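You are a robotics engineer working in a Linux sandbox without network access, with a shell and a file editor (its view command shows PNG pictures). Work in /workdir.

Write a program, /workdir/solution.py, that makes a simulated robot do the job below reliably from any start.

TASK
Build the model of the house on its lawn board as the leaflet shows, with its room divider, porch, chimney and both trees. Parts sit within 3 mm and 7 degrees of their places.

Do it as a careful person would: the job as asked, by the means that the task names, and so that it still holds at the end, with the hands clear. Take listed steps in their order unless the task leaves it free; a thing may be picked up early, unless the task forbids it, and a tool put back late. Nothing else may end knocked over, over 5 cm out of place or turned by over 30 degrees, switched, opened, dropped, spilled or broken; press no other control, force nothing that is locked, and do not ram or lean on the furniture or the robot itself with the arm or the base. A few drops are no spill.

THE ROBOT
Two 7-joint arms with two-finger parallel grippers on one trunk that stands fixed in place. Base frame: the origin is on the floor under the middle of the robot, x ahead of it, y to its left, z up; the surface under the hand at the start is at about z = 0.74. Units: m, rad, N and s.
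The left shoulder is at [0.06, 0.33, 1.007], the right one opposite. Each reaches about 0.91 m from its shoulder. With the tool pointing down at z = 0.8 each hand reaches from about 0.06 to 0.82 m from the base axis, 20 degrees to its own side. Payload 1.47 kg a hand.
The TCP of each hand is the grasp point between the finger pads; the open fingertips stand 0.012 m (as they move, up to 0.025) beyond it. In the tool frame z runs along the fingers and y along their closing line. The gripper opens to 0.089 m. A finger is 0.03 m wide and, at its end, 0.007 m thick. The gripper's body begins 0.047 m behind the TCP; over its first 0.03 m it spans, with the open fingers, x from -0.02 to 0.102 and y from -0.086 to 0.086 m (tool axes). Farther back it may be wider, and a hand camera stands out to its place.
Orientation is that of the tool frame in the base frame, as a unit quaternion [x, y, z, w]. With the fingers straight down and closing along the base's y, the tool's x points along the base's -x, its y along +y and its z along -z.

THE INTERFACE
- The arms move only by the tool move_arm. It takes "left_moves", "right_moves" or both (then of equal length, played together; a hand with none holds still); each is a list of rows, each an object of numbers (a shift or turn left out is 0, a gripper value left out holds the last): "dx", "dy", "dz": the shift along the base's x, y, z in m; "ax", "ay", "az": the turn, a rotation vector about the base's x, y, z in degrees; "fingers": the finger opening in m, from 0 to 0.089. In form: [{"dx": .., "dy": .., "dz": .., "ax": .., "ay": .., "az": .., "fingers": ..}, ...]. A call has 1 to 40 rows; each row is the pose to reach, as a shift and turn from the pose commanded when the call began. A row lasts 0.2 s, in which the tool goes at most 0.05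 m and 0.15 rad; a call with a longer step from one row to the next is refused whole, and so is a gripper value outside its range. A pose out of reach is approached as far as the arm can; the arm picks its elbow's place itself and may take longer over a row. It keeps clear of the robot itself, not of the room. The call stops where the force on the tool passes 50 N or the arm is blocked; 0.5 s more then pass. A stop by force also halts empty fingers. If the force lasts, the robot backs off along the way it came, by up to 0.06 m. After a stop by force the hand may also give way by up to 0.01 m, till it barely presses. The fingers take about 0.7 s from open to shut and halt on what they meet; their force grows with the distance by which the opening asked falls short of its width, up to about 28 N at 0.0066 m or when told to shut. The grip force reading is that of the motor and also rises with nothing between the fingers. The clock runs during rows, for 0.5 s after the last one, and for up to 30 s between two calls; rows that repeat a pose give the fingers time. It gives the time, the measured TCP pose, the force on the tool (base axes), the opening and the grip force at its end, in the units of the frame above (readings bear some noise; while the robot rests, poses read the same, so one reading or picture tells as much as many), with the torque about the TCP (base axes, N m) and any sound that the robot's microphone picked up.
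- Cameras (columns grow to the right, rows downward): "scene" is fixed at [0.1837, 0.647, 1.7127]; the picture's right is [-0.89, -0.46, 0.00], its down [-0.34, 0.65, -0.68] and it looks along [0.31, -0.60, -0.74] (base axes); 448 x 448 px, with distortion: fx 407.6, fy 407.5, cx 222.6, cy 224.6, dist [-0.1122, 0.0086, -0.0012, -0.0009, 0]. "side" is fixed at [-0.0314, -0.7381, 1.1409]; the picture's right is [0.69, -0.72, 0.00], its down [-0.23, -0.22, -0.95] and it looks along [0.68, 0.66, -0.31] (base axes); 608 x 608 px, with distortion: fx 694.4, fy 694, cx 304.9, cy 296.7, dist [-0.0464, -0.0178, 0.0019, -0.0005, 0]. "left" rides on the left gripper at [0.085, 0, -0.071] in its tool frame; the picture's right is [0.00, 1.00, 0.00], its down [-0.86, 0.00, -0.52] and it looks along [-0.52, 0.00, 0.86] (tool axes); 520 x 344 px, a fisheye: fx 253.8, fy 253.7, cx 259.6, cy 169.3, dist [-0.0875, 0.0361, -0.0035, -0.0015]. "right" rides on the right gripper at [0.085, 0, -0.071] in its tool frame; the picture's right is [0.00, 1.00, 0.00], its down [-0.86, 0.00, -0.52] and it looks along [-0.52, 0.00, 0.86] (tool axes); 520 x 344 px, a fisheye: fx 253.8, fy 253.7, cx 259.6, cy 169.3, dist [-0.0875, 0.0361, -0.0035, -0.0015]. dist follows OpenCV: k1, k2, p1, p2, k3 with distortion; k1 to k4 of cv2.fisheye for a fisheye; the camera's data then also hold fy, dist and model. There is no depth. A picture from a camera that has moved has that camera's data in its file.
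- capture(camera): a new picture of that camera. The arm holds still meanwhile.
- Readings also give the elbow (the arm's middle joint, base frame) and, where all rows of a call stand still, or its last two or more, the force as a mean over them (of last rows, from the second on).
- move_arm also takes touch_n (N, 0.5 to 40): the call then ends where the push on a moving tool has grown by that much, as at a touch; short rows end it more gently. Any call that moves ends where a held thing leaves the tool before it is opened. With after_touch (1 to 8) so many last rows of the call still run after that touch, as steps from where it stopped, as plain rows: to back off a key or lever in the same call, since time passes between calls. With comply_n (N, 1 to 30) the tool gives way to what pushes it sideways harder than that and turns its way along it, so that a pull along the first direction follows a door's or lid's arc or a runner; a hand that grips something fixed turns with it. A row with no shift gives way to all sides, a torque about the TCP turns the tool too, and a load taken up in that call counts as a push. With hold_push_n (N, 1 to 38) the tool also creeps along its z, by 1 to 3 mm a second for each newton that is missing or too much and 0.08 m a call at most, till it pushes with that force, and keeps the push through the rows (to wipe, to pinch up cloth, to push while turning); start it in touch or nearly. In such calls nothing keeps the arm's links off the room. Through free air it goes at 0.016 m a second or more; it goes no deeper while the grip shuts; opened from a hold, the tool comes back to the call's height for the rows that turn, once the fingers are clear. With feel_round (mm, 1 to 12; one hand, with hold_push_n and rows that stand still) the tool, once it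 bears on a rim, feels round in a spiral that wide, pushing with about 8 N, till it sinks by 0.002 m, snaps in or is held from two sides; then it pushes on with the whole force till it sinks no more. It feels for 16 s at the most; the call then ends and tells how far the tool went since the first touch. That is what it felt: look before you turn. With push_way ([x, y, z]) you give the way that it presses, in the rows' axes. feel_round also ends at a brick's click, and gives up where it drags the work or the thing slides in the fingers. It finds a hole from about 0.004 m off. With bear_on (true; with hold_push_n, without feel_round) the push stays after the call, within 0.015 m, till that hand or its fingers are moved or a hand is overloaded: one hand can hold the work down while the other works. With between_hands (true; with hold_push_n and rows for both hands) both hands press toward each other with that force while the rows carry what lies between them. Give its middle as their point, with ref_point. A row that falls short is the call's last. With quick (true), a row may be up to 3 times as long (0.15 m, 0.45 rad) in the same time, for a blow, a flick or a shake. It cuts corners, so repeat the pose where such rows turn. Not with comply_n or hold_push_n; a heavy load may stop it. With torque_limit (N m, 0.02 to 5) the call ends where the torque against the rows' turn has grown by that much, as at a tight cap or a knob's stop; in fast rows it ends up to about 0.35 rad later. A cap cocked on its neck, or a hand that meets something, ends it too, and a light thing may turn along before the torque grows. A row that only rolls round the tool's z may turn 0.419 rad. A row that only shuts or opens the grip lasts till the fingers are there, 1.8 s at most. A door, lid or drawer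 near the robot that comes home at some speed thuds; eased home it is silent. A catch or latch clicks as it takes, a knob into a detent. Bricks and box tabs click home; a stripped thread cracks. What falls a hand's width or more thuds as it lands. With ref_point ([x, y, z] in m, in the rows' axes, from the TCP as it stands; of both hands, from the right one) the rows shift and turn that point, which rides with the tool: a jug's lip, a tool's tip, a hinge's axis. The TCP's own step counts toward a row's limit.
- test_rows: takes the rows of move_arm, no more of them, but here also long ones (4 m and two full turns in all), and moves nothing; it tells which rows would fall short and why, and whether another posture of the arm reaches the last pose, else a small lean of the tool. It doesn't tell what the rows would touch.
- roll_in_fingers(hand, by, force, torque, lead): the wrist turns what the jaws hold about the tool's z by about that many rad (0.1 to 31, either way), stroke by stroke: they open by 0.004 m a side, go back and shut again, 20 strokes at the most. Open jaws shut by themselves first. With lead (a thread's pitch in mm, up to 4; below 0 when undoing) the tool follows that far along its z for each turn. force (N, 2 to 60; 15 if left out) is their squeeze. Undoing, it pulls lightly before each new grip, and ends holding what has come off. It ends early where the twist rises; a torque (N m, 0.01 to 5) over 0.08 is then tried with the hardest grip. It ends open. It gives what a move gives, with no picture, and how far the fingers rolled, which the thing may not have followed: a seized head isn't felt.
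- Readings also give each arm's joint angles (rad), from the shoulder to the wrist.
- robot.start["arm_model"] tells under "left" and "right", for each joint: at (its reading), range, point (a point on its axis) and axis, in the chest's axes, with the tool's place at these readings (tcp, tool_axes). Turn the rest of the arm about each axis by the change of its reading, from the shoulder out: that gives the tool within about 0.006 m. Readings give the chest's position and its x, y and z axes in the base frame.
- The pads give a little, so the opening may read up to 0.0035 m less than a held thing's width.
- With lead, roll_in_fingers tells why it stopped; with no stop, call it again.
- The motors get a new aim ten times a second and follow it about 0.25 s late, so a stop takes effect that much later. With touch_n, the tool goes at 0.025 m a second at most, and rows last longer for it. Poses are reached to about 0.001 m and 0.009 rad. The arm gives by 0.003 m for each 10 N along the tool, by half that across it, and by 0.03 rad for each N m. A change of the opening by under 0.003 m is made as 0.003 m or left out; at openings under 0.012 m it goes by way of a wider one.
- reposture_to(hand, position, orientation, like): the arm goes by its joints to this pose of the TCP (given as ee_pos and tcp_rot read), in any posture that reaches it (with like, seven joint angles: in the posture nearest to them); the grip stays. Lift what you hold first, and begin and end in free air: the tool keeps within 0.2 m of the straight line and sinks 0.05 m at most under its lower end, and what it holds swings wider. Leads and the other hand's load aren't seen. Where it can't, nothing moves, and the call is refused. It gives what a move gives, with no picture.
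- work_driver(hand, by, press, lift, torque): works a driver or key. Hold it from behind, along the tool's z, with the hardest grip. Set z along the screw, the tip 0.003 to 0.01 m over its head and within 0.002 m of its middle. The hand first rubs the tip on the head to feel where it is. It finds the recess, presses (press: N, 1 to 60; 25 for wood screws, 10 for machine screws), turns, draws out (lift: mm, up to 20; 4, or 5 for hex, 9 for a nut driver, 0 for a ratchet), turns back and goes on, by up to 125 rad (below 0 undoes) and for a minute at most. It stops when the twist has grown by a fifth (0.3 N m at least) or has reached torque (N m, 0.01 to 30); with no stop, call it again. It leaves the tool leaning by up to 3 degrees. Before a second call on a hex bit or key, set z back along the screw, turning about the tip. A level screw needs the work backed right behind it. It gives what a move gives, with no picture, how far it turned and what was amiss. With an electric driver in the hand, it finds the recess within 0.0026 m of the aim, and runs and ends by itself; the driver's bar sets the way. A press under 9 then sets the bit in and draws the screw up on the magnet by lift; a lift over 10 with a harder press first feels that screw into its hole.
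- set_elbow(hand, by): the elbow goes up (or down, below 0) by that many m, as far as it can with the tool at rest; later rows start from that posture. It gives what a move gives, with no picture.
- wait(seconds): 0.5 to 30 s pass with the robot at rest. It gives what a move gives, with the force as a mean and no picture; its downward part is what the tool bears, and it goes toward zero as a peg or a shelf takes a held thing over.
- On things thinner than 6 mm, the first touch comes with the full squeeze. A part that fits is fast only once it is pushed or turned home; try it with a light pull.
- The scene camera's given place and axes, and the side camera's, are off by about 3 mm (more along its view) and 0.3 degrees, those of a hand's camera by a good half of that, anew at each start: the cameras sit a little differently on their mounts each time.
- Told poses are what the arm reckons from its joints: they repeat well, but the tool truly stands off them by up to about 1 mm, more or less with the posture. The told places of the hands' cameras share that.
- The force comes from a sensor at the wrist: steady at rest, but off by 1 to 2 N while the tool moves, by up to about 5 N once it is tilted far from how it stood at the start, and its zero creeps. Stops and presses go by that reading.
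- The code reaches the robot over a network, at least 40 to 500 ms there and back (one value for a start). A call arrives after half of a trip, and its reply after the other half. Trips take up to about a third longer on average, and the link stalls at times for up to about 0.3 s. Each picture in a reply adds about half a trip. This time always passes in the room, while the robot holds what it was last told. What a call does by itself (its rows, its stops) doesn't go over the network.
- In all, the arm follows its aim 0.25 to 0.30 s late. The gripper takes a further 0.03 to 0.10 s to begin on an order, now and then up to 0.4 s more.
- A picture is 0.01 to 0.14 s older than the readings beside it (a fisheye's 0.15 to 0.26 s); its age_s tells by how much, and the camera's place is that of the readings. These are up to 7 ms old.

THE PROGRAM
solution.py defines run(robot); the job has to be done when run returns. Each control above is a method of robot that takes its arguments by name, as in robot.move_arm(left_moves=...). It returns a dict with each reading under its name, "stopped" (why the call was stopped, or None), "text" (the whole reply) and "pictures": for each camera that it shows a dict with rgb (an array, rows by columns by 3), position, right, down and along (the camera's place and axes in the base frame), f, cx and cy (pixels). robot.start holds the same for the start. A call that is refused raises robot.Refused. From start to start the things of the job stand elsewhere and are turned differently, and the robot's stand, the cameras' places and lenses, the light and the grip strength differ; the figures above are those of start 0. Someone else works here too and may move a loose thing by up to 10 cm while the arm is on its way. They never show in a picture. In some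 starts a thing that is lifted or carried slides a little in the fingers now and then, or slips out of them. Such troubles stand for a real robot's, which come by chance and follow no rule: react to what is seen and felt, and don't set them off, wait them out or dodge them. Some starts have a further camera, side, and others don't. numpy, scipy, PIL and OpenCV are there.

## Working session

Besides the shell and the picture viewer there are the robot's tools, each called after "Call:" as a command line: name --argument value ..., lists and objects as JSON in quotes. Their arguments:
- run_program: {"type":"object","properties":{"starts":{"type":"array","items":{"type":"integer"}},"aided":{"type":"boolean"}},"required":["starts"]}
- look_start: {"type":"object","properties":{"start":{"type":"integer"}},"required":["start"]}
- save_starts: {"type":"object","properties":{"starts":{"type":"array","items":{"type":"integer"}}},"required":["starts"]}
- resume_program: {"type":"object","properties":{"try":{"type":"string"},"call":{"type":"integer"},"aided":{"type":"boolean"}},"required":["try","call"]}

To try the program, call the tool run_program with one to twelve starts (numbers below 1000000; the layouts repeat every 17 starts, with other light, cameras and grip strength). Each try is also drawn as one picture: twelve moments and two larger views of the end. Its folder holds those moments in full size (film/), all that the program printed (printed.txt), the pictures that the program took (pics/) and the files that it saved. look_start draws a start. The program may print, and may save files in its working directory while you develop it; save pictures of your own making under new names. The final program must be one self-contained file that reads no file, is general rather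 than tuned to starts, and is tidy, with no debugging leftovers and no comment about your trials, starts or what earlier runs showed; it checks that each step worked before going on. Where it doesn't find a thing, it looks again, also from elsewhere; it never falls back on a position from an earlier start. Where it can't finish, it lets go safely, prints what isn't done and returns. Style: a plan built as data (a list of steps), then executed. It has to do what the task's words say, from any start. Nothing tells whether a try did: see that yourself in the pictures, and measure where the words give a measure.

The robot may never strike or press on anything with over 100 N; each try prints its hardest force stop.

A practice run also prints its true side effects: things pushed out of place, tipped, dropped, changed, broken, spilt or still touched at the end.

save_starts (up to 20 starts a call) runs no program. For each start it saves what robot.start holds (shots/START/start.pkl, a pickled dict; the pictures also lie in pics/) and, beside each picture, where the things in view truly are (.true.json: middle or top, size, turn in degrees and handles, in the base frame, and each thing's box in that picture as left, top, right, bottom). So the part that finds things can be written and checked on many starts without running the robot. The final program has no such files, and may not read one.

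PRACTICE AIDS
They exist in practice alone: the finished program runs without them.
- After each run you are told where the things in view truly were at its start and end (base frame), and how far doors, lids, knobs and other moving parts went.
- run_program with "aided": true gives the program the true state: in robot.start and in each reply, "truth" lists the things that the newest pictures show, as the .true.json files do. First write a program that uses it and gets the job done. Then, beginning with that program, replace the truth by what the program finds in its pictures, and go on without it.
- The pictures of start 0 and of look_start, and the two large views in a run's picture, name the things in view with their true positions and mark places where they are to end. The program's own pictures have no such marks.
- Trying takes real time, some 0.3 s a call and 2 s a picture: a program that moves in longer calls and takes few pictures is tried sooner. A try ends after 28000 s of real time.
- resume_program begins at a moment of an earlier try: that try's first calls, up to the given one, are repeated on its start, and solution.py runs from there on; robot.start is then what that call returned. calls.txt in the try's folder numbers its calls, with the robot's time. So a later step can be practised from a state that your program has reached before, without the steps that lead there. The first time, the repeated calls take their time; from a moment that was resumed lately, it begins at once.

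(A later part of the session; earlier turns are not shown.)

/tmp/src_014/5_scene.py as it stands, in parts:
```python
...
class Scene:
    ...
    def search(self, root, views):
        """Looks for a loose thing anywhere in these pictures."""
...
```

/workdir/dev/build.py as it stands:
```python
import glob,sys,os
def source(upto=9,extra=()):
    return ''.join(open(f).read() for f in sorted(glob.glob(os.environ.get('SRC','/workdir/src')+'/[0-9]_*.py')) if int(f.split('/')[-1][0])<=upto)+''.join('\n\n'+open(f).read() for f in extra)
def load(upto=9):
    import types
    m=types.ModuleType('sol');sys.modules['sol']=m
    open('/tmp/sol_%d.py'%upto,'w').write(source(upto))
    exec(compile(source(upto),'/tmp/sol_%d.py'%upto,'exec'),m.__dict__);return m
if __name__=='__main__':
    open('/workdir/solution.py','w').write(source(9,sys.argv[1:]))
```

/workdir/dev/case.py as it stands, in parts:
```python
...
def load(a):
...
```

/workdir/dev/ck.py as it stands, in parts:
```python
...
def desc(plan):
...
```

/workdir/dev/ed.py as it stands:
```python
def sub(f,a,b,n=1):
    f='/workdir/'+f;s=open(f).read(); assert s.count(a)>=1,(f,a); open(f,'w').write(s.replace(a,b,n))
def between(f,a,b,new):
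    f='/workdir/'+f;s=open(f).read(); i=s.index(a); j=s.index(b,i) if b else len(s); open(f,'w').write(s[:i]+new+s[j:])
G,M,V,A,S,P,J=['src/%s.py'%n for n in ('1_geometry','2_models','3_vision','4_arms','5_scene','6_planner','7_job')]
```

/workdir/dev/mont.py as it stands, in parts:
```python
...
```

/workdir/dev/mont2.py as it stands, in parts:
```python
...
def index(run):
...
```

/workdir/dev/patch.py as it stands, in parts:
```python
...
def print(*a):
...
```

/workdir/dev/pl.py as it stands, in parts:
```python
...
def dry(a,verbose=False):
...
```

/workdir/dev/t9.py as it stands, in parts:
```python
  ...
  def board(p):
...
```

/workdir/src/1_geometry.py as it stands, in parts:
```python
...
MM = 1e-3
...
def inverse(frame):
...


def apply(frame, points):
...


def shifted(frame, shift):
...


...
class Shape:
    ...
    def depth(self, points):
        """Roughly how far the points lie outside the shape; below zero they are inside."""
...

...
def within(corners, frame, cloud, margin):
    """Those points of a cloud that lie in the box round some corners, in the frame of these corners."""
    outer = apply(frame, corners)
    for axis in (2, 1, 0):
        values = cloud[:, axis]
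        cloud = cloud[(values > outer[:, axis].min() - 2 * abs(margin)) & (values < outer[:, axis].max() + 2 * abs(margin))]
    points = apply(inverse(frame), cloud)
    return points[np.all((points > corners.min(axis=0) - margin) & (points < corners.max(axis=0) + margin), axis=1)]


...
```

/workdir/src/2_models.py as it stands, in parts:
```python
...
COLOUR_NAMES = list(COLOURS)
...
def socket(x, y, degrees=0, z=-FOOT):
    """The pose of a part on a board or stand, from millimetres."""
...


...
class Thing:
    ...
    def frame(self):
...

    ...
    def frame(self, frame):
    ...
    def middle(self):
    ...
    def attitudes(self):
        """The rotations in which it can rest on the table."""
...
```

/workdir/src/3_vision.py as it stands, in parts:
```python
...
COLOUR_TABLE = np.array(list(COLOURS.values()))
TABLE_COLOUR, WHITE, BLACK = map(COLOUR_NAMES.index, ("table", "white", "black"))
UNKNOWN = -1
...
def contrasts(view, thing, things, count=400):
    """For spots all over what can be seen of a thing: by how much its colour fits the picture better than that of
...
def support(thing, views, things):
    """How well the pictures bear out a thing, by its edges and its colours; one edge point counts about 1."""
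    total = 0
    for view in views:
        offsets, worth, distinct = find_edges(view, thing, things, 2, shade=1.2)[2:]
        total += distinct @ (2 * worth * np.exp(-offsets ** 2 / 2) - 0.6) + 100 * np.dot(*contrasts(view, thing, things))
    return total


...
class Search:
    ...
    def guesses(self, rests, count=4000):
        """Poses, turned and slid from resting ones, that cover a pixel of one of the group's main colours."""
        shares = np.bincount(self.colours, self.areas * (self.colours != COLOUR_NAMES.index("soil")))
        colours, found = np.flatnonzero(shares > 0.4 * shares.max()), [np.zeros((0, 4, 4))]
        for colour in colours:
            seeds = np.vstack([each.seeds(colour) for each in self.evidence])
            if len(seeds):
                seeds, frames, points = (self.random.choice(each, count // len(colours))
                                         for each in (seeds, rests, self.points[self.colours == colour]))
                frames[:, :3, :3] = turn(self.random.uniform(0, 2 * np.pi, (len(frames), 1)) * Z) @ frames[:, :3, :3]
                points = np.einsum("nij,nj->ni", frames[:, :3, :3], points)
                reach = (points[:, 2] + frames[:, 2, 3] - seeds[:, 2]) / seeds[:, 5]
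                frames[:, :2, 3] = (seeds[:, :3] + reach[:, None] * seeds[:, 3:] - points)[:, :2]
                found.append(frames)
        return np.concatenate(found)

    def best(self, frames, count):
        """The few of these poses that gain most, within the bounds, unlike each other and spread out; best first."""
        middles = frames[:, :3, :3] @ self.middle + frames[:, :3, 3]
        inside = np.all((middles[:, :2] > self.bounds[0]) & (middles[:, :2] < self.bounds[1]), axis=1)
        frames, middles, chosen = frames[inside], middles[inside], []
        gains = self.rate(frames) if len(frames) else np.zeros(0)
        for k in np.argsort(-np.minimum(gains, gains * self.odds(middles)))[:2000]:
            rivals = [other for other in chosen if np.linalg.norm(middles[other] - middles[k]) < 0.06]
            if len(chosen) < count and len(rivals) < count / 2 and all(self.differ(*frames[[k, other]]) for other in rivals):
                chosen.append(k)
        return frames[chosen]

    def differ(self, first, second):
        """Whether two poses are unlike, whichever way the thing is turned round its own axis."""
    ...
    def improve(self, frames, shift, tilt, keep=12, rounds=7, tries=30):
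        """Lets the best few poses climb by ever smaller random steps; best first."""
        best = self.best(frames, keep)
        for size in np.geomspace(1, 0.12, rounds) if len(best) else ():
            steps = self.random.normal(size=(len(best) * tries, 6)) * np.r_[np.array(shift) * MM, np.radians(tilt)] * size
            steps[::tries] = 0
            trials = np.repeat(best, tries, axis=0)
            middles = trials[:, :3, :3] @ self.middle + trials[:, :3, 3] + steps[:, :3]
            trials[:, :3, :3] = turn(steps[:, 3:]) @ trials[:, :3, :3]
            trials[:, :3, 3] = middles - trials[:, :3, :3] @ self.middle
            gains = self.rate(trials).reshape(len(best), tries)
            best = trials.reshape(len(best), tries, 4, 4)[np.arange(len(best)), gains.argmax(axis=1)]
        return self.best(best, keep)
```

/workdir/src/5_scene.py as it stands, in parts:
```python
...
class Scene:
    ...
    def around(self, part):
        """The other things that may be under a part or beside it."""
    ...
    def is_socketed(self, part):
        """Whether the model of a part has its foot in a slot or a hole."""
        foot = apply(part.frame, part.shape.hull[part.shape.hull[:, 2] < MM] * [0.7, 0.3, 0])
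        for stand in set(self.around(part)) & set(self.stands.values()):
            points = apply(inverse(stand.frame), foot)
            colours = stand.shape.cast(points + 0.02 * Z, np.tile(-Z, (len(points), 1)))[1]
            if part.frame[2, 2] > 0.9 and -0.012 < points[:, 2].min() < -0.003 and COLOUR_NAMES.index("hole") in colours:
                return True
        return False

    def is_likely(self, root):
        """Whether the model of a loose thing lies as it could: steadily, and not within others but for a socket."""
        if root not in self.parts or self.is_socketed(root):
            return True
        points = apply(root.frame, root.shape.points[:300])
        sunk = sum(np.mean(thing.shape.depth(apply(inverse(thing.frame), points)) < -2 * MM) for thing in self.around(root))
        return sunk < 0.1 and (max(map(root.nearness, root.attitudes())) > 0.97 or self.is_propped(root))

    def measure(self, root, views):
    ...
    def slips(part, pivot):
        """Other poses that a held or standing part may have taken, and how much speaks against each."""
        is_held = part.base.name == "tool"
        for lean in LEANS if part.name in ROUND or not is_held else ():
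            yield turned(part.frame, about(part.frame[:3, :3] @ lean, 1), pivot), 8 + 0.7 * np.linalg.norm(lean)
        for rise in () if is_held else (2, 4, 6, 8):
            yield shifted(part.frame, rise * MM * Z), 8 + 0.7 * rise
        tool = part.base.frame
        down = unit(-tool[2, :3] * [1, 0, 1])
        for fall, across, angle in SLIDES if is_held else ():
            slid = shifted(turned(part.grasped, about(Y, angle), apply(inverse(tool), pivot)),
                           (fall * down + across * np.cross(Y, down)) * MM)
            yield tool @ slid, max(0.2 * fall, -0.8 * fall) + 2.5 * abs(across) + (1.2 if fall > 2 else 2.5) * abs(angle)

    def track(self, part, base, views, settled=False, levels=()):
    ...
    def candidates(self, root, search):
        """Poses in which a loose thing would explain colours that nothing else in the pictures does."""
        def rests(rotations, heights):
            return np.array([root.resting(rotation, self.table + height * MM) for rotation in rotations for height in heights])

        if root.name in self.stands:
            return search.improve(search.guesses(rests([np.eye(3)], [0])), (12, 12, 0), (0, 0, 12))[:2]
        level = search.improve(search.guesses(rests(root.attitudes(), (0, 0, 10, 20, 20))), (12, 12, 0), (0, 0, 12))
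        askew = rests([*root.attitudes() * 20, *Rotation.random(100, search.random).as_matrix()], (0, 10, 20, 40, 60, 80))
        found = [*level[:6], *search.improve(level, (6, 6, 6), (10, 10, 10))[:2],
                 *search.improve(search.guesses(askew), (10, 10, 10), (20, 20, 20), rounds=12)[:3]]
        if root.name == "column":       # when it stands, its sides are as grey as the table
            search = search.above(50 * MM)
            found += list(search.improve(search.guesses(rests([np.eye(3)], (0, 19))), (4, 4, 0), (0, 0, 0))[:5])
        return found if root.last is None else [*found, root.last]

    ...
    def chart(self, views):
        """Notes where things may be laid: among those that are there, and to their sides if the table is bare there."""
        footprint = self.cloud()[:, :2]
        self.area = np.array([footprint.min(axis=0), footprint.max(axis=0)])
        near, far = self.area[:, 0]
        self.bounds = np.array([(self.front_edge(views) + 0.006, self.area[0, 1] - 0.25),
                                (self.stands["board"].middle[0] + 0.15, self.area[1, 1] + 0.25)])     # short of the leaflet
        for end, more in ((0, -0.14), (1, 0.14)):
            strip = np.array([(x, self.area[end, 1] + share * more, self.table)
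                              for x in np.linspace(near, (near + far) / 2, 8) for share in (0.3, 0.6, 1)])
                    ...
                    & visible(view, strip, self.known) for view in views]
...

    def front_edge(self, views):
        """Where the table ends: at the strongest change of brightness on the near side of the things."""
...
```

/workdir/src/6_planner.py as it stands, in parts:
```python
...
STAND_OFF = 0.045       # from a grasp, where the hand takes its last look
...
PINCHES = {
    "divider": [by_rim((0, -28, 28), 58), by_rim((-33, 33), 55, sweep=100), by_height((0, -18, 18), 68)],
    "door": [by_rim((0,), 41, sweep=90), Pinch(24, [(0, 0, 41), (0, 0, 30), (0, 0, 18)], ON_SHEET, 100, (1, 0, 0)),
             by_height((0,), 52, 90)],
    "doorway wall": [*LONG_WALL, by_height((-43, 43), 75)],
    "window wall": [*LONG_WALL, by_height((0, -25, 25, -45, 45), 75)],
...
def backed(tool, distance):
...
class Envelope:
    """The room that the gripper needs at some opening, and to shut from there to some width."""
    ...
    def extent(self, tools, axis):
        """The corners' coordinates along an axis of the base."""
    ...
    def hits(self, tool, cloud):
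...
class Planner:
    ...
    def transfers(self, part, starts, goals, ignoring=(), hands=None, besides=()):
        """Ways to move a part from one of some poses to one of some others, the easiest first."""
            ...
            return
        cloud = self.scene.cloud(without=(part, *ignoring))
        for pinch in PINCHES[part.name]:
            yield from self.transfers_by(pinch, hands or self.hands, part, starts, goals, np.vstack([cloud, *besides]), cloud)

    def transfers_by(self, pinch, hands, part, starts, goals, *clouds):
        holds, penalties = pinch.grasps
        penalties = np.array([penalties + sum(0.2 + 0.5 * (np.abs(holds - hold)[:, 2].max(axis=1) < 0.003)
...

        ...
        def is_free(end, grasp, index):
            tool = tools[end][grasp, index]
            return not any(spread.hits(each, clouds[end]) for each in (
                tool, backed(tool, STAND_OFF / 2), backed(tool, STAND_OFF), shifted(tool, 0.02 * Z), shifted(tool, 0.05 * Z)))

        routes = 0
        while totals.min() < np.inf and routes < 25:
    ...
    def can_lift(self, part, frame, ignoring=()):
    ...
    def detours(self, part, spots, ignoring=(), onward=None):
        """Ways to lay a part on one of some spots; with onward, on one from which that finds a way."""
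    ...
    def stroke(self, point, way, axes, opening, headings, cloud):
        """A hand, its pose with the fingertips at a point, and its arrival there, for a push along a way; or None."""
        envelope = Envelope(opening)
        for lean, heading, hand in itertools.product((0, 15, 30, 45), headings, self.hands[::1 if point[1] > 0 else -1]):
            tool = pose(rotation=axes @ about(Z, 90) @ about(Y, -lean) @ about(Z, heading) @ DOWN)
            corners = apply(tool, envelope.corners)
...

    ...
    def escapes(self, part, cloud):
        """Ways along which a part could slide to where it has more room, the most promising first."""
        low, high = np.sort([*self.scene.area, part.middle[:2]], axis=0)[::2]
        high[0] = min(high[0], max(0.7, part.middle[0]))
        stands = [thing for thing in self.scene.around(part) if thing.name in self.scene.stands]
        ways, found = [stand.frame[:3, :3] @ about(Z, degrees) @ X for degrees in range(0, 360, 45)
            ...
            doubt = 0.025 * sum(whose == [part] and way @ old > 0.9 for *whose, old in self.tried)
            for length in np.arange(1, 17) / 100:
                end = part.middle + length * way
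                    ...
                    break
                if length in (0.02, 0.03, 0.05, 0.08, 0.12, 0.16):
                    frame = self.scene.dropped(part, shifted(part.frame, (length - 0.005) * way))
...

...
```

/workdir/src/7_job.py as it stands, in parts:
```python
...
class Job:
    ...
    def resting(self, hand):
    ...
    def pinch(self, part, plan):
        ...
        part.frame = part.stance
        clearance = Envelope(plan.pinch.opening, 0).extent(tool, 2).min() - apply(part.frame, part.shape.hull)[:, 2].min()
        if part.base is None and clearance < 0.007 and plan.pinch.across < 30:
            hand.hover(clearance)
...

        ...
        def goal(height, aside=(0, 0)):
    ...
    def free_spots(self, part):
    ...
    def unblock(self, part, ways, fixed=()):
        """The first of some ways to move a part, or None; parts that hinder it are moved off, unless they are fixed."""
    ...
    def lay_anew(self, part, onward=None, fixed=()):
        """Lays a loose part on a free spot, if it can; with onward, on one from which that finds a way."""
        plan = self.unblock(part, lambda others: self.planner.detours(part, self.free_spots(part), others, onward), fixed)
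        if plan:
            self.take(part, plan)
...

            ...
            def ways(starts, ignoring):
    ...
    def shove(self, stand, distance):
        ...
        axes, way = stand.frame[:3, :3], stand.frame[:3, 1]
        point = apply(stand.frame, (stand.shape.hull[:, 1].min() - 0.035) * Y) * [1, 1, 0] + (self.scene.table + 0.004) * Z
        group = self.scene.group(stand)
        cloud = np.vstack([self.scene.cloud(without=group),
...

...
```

```bash
cd /workdir/dev; export OMP_NUM_THREADS=1 OPENBLAS_NUM_THREADS=1; cp -r ../src /tmp/src_021; python3 - <<'EOF'
from ed import *
sub(P,"for length in np.arange(1, 17) / 100:","for length in np.arange(1, 25) / 100:")
sub(P,"(0.02, 0.03, 0.05, 0.08, 0.12, 0.16):","(0.02, 0.03, 0.05, 0.08, 0.12, 0.16, 0.2, 0.24):")
sub(G,"""    outer = apply(frame, corners)
    for axis in (2, 1, 0):
        values = cloud[:, axis]
        cloud = cloud[(values > outer[:, axis].min() - 2 * abs(margin)) & (values < outer[:, axis].max() + 2 * abs(margin))]
""","""    outer = apply(frame, corners)
    low, high = outer.min(axis=0) - 2 * abs(margin), outer.max(axis=0) + 2 * abs(margin)
    for axis in (2, 1, 0):
        cloud = cloud[(cloud[:, axis] > low[axis]) & (cloud[:, axis] < high[axis])]
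""")
sub(V,"""        total += distinct @ (2 * worth * np.exp(-offsets ** 2 / 2) - 0.6) + 100 * np.dot(*contrasts(view, thing, things))
""","""        total += distinct @ (2 * worth * np.exp(-offsets ** 2 / 2) - 0.6)
        total += 100 * np.dot(*contrasts(view, thing, things))
""")
sub(V,"""            if len(chosen) < count and len(rivals) < count / 2 and all(self.differ(*frames[[k, other]]) for other in rivals):
""","""            if len(chosen) < count and len(rivals) < count / 2 \\
                    and all(self.differ(*frames[[k, other]]) for other in rivals):
""")
sub(V,"""        best = self.best(frames, keep)
        for size""","""        best, spread = self.best(frames, keep), np.r_[np.array(shift) * MM, np.radians(tilt)]
        for size""")
sub(V,"* np.r_[np.array(shift) * MM, np.radians(tilt)] * size","* spread * size")
sub(S,"""            if part.frame[2, 2] > 0.9 and -0.012 < points[:, 2].min() < -0.003 and COLOUR_NAMES.index("hole") in colours:""",
"""            if part.frame[2, 2] > 0.9 and -0.012 < points[:, 2].min() < -0.003 and HOLE in colours:""")
sub(V,"""TABLE_COLOUR, WHITE, BLACK = map(COLOUR_NAMES.index, ("table", "white", "black"))""","""TABLE_COLOUR, WHITE, BLACK, HOLE, SOIL = map(COLOUR_NAMES.index, ("table", "white", "black", "hole", "soil"))""")
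sub(V,"""COLOUR_NAMES.index("soil")""","SOIL")
sub(S,"""        sunk = sum(np.mean(thing.shape.depth(apply(inverse(thing.frame), points)) < -2 * MM) for thing in self.around(root))
""","""        sunk = sum(np.mean(thing.shape.depth(apply(inverse(thing.frame), points)) < -2 * MM)
                   for thing in self.around(root))
""")
sub(S,"""            yield tool @ slid, max(0.2 * fall, -0.8 * fall) + 2.5 * abs(across) + (1.2 if fall > 2 else 2.5) * abs(angle)
""","""            doubt = max(0.2 * fall, -0.8 * fall) + 2.5 * abs(across) + (1.2 if fall > 2 else 2.5) * abs(angle)
            yield tool @ slid, doubt
""")
sub(S,"""            return np.array([root.resting(rotation, self.table + height * MM) for rotation in rotations for height in heights])
""","""            return np.array([root.resting(rotation, self.table + height * MM)
                             for rotation in rotations for height in heights])
""")
sub(S,"""        askew = rests([*root.attitudes() * 20, *Rotation.random(100, search.random).as_matrix()], (0, 10, 20, 40, 60, 80))
""","""        anyhow = Rotation.random(100, search.random).as_matrix()
        askew = rests([*root.attitudes() * 20, *anyhow], (0, 10, 20, 40, 60, 80))
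""")
sub(S,"""        self.bounds = np.array([(self.front_edge(views) + 0.006, self.area[0, 1] - 0.25),
                                (self.stands["board"].middle[0] + 0.15, self.area[1, 1] + 0.25)])     # short of the leaflet
""","""        short_of_leaflet = self.stands["board"].middle[0] + 0.15
        self.bounds = np.array([(self.front_edge(views) + 0.006, self.area[0, 1] - 0.25),
                                (short_of_leaflet, self.area[1, 1] + 0.25)])
""")
sub(P,"""        cloud = self.scene.cloud(without=(part, *ignoring))
        for pinch in PINCHES[part.name]:
            yield from self.transfers_by(pinch, hands or self.hands, part, starts, goals, np.vstack([cloud, *besides]), cloud)
""","""        cloud = self.scene.cloud(without=(part, *ignoring))
        clouds = np.vstack([cloud, *besides]), cloud
        for pinch in PINCHES[part.name]:
            yield from self.transfers_by(pinch, hands or self.hands, part, starts, goals, clouds)
""")
sub(P,"""    def transfers_by(self, pinch, hands, part, starts, goals, *clouds):
""","""    def transfers_by(self, pinch, hands, part, starts, goals, clouds):
        \"\"\"The ways with one kind of pinch; the clouds are what must be kept clear of at the start and at the goal.\"\"\"
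""")
sub(P,"""            return not any(spread.hits(each, clouds[end]) for each in (
                tool, backed(tool, STAND_OFF / 2), backed(tool, STAND_OFF), shifted(tool, 0.02 * Z), shifted(tool, 0.05 * Z)))
""","""            return not any(spread.hits(each, clouds[end]) for each in (
                tool, backed(tool, STAND_OFF / 2), backed(tool, STAND_OFF),
                shifted(tool, 0.02 * Z), shifted(tool, 0.05 * Z)))
""")
sub(P,"""        envelope = Envelope(opening)
        for lean, heading, hand in itertools.product((0, 15, 30, 45), headings, self.hands[::1 if point[1] > 0 else -1]):
""","""        envelope, nearest_first = Envelope(opening), self.hands[::1 if point[1] > 0 else -1]
        for lean, heading, hand in itertools.product((0, 15, 30, 45), headings, nearest_first):
""")
sub(J,"""        clearance = Envelope(plan.pinch.opening, 0).extent(tool, 2).min() - apply(part.frame, part.shape.hull)[:, 2].min()
""","""        underside = apply(part.frame, part.shape.hull)[:, 2].min()
        clearance = Envelope(plan.pinch.opening, 0).extent(tool, 2).min() - underside
""")
sub(J,"""        plan = self.unblock(part, lambda others: self.planner.detours(part, self.free_spots(part), others, onward), fixed)
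""","""        def ways(ignoring):
            return self.planner.detours(part, self.free_spots(part), ignoring, onward)

        plan = self.unblock(part, ways, fixed)
""")
sub(J,"""        point = apply(stand.frame, (stand.shape.hull[:, 1].min() - 0.035) * Y) * [1, 1, 0] + (self.scene.table + 0.004) * Z
""","""        point = np.r_[apply(stand.frame, (stand.shape.hull[:, 1].min() - 0.035) * Y)[:2], self.scene.table + 0.004]
""")
EOF
awk 'length>120 {print FILENAME":"FNR": "length}' ../src/*.py; grep -n transfers_by *.py | head; time python3 pl.py 21.127:276 21.127:466 21.127:618
```

```text
21.127:276 gable 8s PUSH [-240.   -0.] z21 | HAND l w80 t0/45 s0.44/0.56 hold[  0.  13. -10.] | BRING gable r w8 t45/0 s0.60/0.86 hold[  0.   0. 109.]
21.127:466 gable 11s PUSH [-12.  16.] z21 | PUSH [-200.   -1.] z21 | HAND l w80 t0/45 s0.44/0.56 hold[  0.  13. -11.] | BRING gable r w8 t45/0 s0.60/0.86 hold[  0.   0. 109.]
21.127:618 gable 9s PUSH [-238.   27.] z2 | HAND l w80 t0/45 s0.38/0.56 hold[  0.  13. -11.] | BRING gable r w8 t45/0 s0.60/0.86 hold[  0.   0. 109.]
real	0m28.955s
user	0m28.826s
sys	0m0.116s
```

```bash
cd /workdir/dev; export OMP_NUM_THREADS=1 OPENBLAS_NUM_THREADS=1; python3 - <<'EOF'
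from ed import *
sub(P,"""        low, high = np.sort([*self.scene.area, part.middle[:2]], axis=0)[::2]
        high[0] = min(high[0], max(0.7, part.middle[0]))
""","""        (near, right), (far, left) = self.scene.area
        low, high = np.sort([(near + 0.03, right), (min(far, 0.7), left), part.middle[:2]], axis=0)[::2]
""")
EOF
time python3 pl.py 21.127:276 21.127:466 21.127:618; (python3 pl.py 0/2 '018*' '019*' '020*' '021*' > /tmp/pl0.txt &  python3 pl.py 1/2 '018*' '019*' '020*' '021*' > /tmp/pl1.txt; wait); cat /tmp/pl0.txt /tmp/pl1.txt | grep -c .; cat /tmp/pl0.txt /tmp/pl1.txt | grep "PUSH\|RUB\|NOSLIDE\|Trace" | sed 's/ hold\[[^]]*\]//g; s/ s0\.[0-9/.]*//g' | cut -c1-170 | sort -V
```

```text
21.127:276 gable 15s PUSH [-19.  23.] z21 | PUSH [-85.  85.] z23 | HAND l w80 t0/45 s0.62/0.56 hold[  0.  13. -11.] | BRING gable r w8 t45/0 s0.60/0.86 hold[  0.   0. 109.]
21.127:466 gable 12s PUSH [-12.  16.] z21 | PUSH [-21.  21.] z21 | HAND l w80 t0/45 s0.70/0.56 hold[  0.  13. -11.] | BRING gable r w8 t45/0 s0.60/0.86 hold[  0.   0. 109.]
21.127:618 gable 10s PUSH [-200.   -1.] z2 | HAND l w80 t0/45 s0.45/0.56 hold[ -0.  13. -10.] | BRING gable r w8 t45/0 s0.60/0.86 hold[  0.   0. 109.]
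Still running in the background as job /tmp/bash_jobs.1000/b0d907b95ece (pid 13013).
real	0m36.771s
user	0m36.594s
sys	0m0.156s
```

```bash
cat /tmp/pl0.txt /tmp/pl1.txt | grep -c .; cat /tmp/pl0.txt /tmp/pl1.txt | grep "PUSH\|RUB\|NOSLIDE\|Trace" | sed 's/ hold\[[^]]*\]//g; s/ s0\.[0-9/.]*//g' | cut -c1-150 | sort -V; tail -qn1 /tmp/pl0.txt /tmp/pl1.txt | cut -c1-50
```

```text
44
18.0:248 gable 6s PUSH [-35.  35.] z23 | HAND l w80 t1/45 | BRING gable r w8 t45/0
18.0:289 gable 2s PUSH [-40.  -0.] z2 | PUSH [-40.  -0.] z2 | PUSH [-0. 50.] z2
18.0:340 gable 2s PUSH [-40.   0.] z2 | PUSH [-40.   0.] z2 | PUSH [ 0. 50.] z2
18.2:92 door 5s RUB [-20.  -0.] z26 | LAY fir l w34 t13/11 tilt101 | LAY canopy r w80 t0/0 tilt0 | BRING door r w8 t40/50
18.2:956 column 13s RUB [-40.   0.] z26 | RUB [-21.  21.] z16 | LAY column r w10 t6/0 tilt90 | BRING column r w10 t40/50
18.2:972 column 39s RUB [14. 14.] z26 | NOSLIDE
18.3:328 column 14s RUB [-20.   0.] z12 | RUB [ -0. -20.] z16 | PUSH [-14.  14.] z7
18.3:1147 column 16s RUB [ -0. -20.] z12 | RUB [ -0. -20.] z12 | RUB [ -0. -20.] z12
18.3:1149 column 17s RUB [ -0. -20.] z12 | RUB [ -0. -20.] z12 | RUB [ -0. -20.] z12
18.3:1151 column 15s RUB [ -0. -20.] z12 | RUB [ -0. -20.] z12 | RUB [ -0. -20.] z12
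18.3:1153 column 17s RUB [ -0. -20.] z12 | RUB [ -0. -20.] z12 | RUB [ -0. -20.] z12
18.7:56 divider 9s PUSH [-43. -25.] z23 | HAND l w68 t0/45 | BRING divider r w8 t46/10
18.7:584 gable 11s RUB [-40.   0.] z65 | RUB [-77.  20.] z40 | HAND l w80 t0/45 | BRING gable r w8 t46/10
18.7:309 divider 7s HAND l w68 t0/45 s0.55/0.61 ho
18.7:584 gable 11s RUB [-40.   0.] z65 | RUB [-77.
```

```bash
kill -- -$(cat /tmp/bash_jobs.1000/b0d907b95ece/pid); pkill -f pl.py; cd /workdir/dev; cut -c1-60 /tmp/pl0.txt | tail -5; cut -c1-60 /tmp/pl1.txt | tail -5; ls ../runs/018_start7/case* | sed 's/.*case//' | sort -n | tr '\n' ' '; cat /tmp/pl0.txt /tmp/pl1.txt | awk '{s+=$3} END {print s}'
```

```text
18.5:461 door 17s BRING maple r w38 t0/0 s0.83/0.73 hold[ 0.
18.7:66 divider 5s HAND l w68 t0/45 s0.60/0.68 hold[25. 18. 
18.7:141 divider 8s HAND l w68 t0/45 s0.58/0.61 hold[-18.  1
18.7:234 divider 15s HAND l w68 t0/45 s0.55/0.64 hold[-0. 18
18.7:309 divider 7s HAND l w68 t0/45 s0.55/0.61 hold[-18.  1
18.7:56 divider 9s PUSH [-43. -25.] z23 | HAND l w68 t0/45 s
18.7:102 divider 10s HAND l w68 t0/45 s0.62/0.61 hold[-18.  
18.7:180 divider 7s HAND l w68 t0/45 s0.59/0.64 hold[ 0. 18.
18.7:270 divider 8s HAND l w68 t0/45 s0.55/0.61 hold[-18.  1
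18.7:584 gable 11s RUB [-40.   0.] z65 | RUB [-77.  20.] z40
56.pkl 66.pkl 102.pkl 141.pkl 180.pkl 234.pkl 270.pkl 309.pkl 480.pkl 551.pkl 584.pkl 591.pkl 603.pkl 614.pkl 625.pkl 636.pkl 647.pkl 658.pkl 669.pkl 680.pkl 691.pkl 742.pkl 744.pkl 746.pkl 748.pkl 750.pkl 752.pkl 754.pkl 468
```

```bash
cd /workdir/dev; export OMP_NUM_THREADS=1 OPENBLAS_NUM_THREADS=1; cat > x.py <<'EOF'
import sys,signal,traceback,time,cProfile,pstats
import pl
from case import S
a=sys.argv[1]
class Stop(BaseException): pass
def h(sig,fr): print(''.join('%s:%d '%(f.name,f.lineno) for f in traceback.extract_stack(fr))); h.n+=1; signal.alarm(15); 
h.n=0
def h2(sig,fr):
    h(sig,fr)
    if h.n>5: raise Stop()
signal.signal(signal.SIGALRM,h2);signal.alarm(15)
job,part,goal,c=pl.load(a);print(part.name,part.middle,[(t.name,t.middle.round(3).tolist()) for t in job.scene.loose],[p.name for p in job.seats])
try: print(pl.dry(a))
except Stop: pass
EOF
python3 x.py 18.7:591 & python3 x.py 18.7:603 > /tmp/o.txt; wait; cat /tmp/o.txt
```

```text
divider [0.535 0.524 0.744] [('board', [0.629, 0.05, 0.753]), ('rack', [0.669, 0.339, 0.75]), ('holder', [0.509, -0.231, 0.75]), ('divider', [0.535, 0.524, 0.744]), ('gable', [0.728, 0.267, 0.803]), ('roof', [0.677, -0.308, 0.772]), ('canopy', [0.474, 0.071, 0.745]), ('maple', [0.782, -0.105, 0.772]), ('fir', [0.474, -0.353, 0.758])] ['divider', 'door', 'doorway wall', 'window wall', 'gable', 'gable']
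<module>:13 dry:20 choose:2145 lay_anew:2088 unblock:2062 detours:1521 transfers:1469 transfers_by:1506 route:1641 hits:1400 <genexpr>:1400 all:2675 _wrapreduction_any_all:102 
<module>:13 dry:20 choose:2144 unblock:2062 handovers:1544 takeover:1536 transfers:1469 transfers_by:1498 is_free:1484 <genexpr>:1484 hits:1400 <genexpr>:1400 
<module>:13 dry:20 choose:2144 unblock:2062 handovers:1544 takeover:1536 transfers:1469 transfers_by:1496 hits:1400 <genexpr>:1400 _all_dispatcher:2584 
<module>:13 dry:20 choose:2145 lay_anew:2088 unblock:2062 detours:1521 handovers:1544 takeover:1536 transfers:1469 transfers_by:1496 hits:1400 <genexpr>:1400 all:2675 _wrapreduction_any_all:102 
<module>:13 dry:20 choose:2145 lay_anew:2088 unblock:2062 detours:1521 handovers:1544 takeover:1536 transfers:1469 transfers_by:1511 _amin:47 
<module>:13 dry:20 choose:2145 lay_anew:2088 unblock:2062 detours:1521 handovers:1544 takeover:1536 transfers:1469 transfers_by:1498 is_free:1484 <genexpr>:1484 hits:1399 within:209 
divider [0.531 0.495 0.744] [('board', [0.629, 0.05, 0.753]), ('rack', [0.669, 0.339, 0.75]), ('holder', [0.509, -0.231, 0.75]), ('divider', [0.531, 0.495, 0.744]), ('gable', [0.728, 0.267, 0.803]), ('roof', [0.677, -0.308, 0.772]), ('canopy', [0.474, 0.071, 0.745]), ('maple', [0.782, -0.105, 0.772]), ('fir', [0.474, -0.353, 0.758])] ['divider', 'door', 'doorway wall', 'window wall', 'gable', 'gable']
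<module>:13 dry:20 choose:2145 lay_anew:2088 unblock:2062 detours:1521 transfers:1469 transfers_by:1506 route:1641 touches:215 within:209 
<module>:13 dry:20 choose:2144 unblock:2062 handovers:1544 takeover:1536 transfers:1469 transfers_by:1498 is_free:1484 <genexpr>:1484 hits:1400 <genexpr>:1400 _all_dispatcher:2584 
<module>:13 dry:20 choose:2144 unblock:2062 handovers:1544 takeover:1536 transfers:1469 transfers_by:1498 is_free:1484 <genexpr>:1484 hits:1400 <genexpr>:1400 
<module>:13 dry:20 choose:2145 lay_anew:2088 unblock:2062 detours:1521 handovers:1544 takeover:1536 transfers:1469 transfers_by:1498 is_free:1484 <genexpr>:1484 hits:1399 within:209 
<module>:13 dry:20 choose:2145 lay_anew:2088 unblock:2062 detours:1521 handovers:1544 takeover:1536 transfers:1469 transfers_by:1496 hits:1400 <genexpr>:1400 _all_dispatcher:2584 
<module>:13 dry:20 choose:2145 lay_anew:2088 unblock:2062 detours:1521 handovers:1544 takeover:1536 transfers:1469 transfers_by:1496 hits:1399 within:209 
```

```bash
cd /workdir/dev; export OMP_NUM_THREADS=1 OPENBLAS_NUM_THREADS=1; cat > x.py <<'EOF'
import sys,time,numpy as np
from case import load,S,desc
from sol import *
job,part,goal,c=load('18.7:591');P=job.planner;sc=job.scene
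for p in sc.parts: print(p.name,p.base and p.base.name,(apply(inverse(job.board.frame),p.middle)*1e3).round())
t=time.time();print(P.can_lift(part,goal),time.time()-t)
import itertools
for pl in itertools.islice(P.transfers(part,[goal],[shifted(goal,0.2*Z-0.1*X)]),5): print(desc(pl))
g=[p for p in sc.parts if p.name=='gable']
for p,x in zip(g,(81,-81)): p.base=job.board;p.local=socket(x,25,90)
t=time.time();print(P.can_lift(part,goal),time.time()-t)
for pl in itertools.islice(P.transfers(part,[goal],[shifted(goal,0.2*Z-0.1*X)]),5): print(desc(pl))
EOF
python3 x.py
```

```text
divider None [-474.  -94.  -19.]
doorway wall board [ -0. -26.  30.]
window wall board [ 0. 76. 30.]
gable None [-218.   99.   41.]
gable rack [-268.  125.   44.]
door board [ -0. -26.  17.]
column holder [ 281. -147.   20.]
column holder [ 337. -148.   20.]
chimney holder [338. -92.  56.]
roof None [358.  49.   9.]
canopy None [ -21. -155.  -18.]
maple None [155. 154.  10.]
fir None [ 402. -154.   -5.]
True 0.04533505439758301
l w8 t0/0 s0.88/0.84 hold[ 0.  0. 72.]
l w8 t0/0 s0.88/0.84 hold[ 0.  0. 72.]
l w8 t10/10 s0.81/0.78 hold[-2.  0. 71.]
l w8 t10/10 s0.81/0.78 hold[-2.  0. 71.]
l w8 t0/0 s0.84/0.81 hold[-28.   0.  72.]
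True 0.27410364151000977
l w8 t0/0 s0.84/0.82 hold[-28.   0.  86.]
l w8 t0/0 s0.84/0.82 hold[-28.   0.  86.]
l w8 t0/0 s0.92/0.88 hold[28.  0. 86.]
l w8 t0/0 s0.92/0.88 hold[28.  0. 86.]
r w8 t30/30 s0.84/0.81 hold[-12.   0.  79.]
```

```bash
cd /workdir/dev; python3 build.py; cd ..; python3 -c "import solution; print(len(solution.PLAN))"; grep -n "truth\|open(\|pickle\|DEV" solution.py | head; wc -l solution.py; cp solution.py /tmp/solution_023.py; cp -r src /tmp/src_023
```

```text
21
2319 solution.py
```

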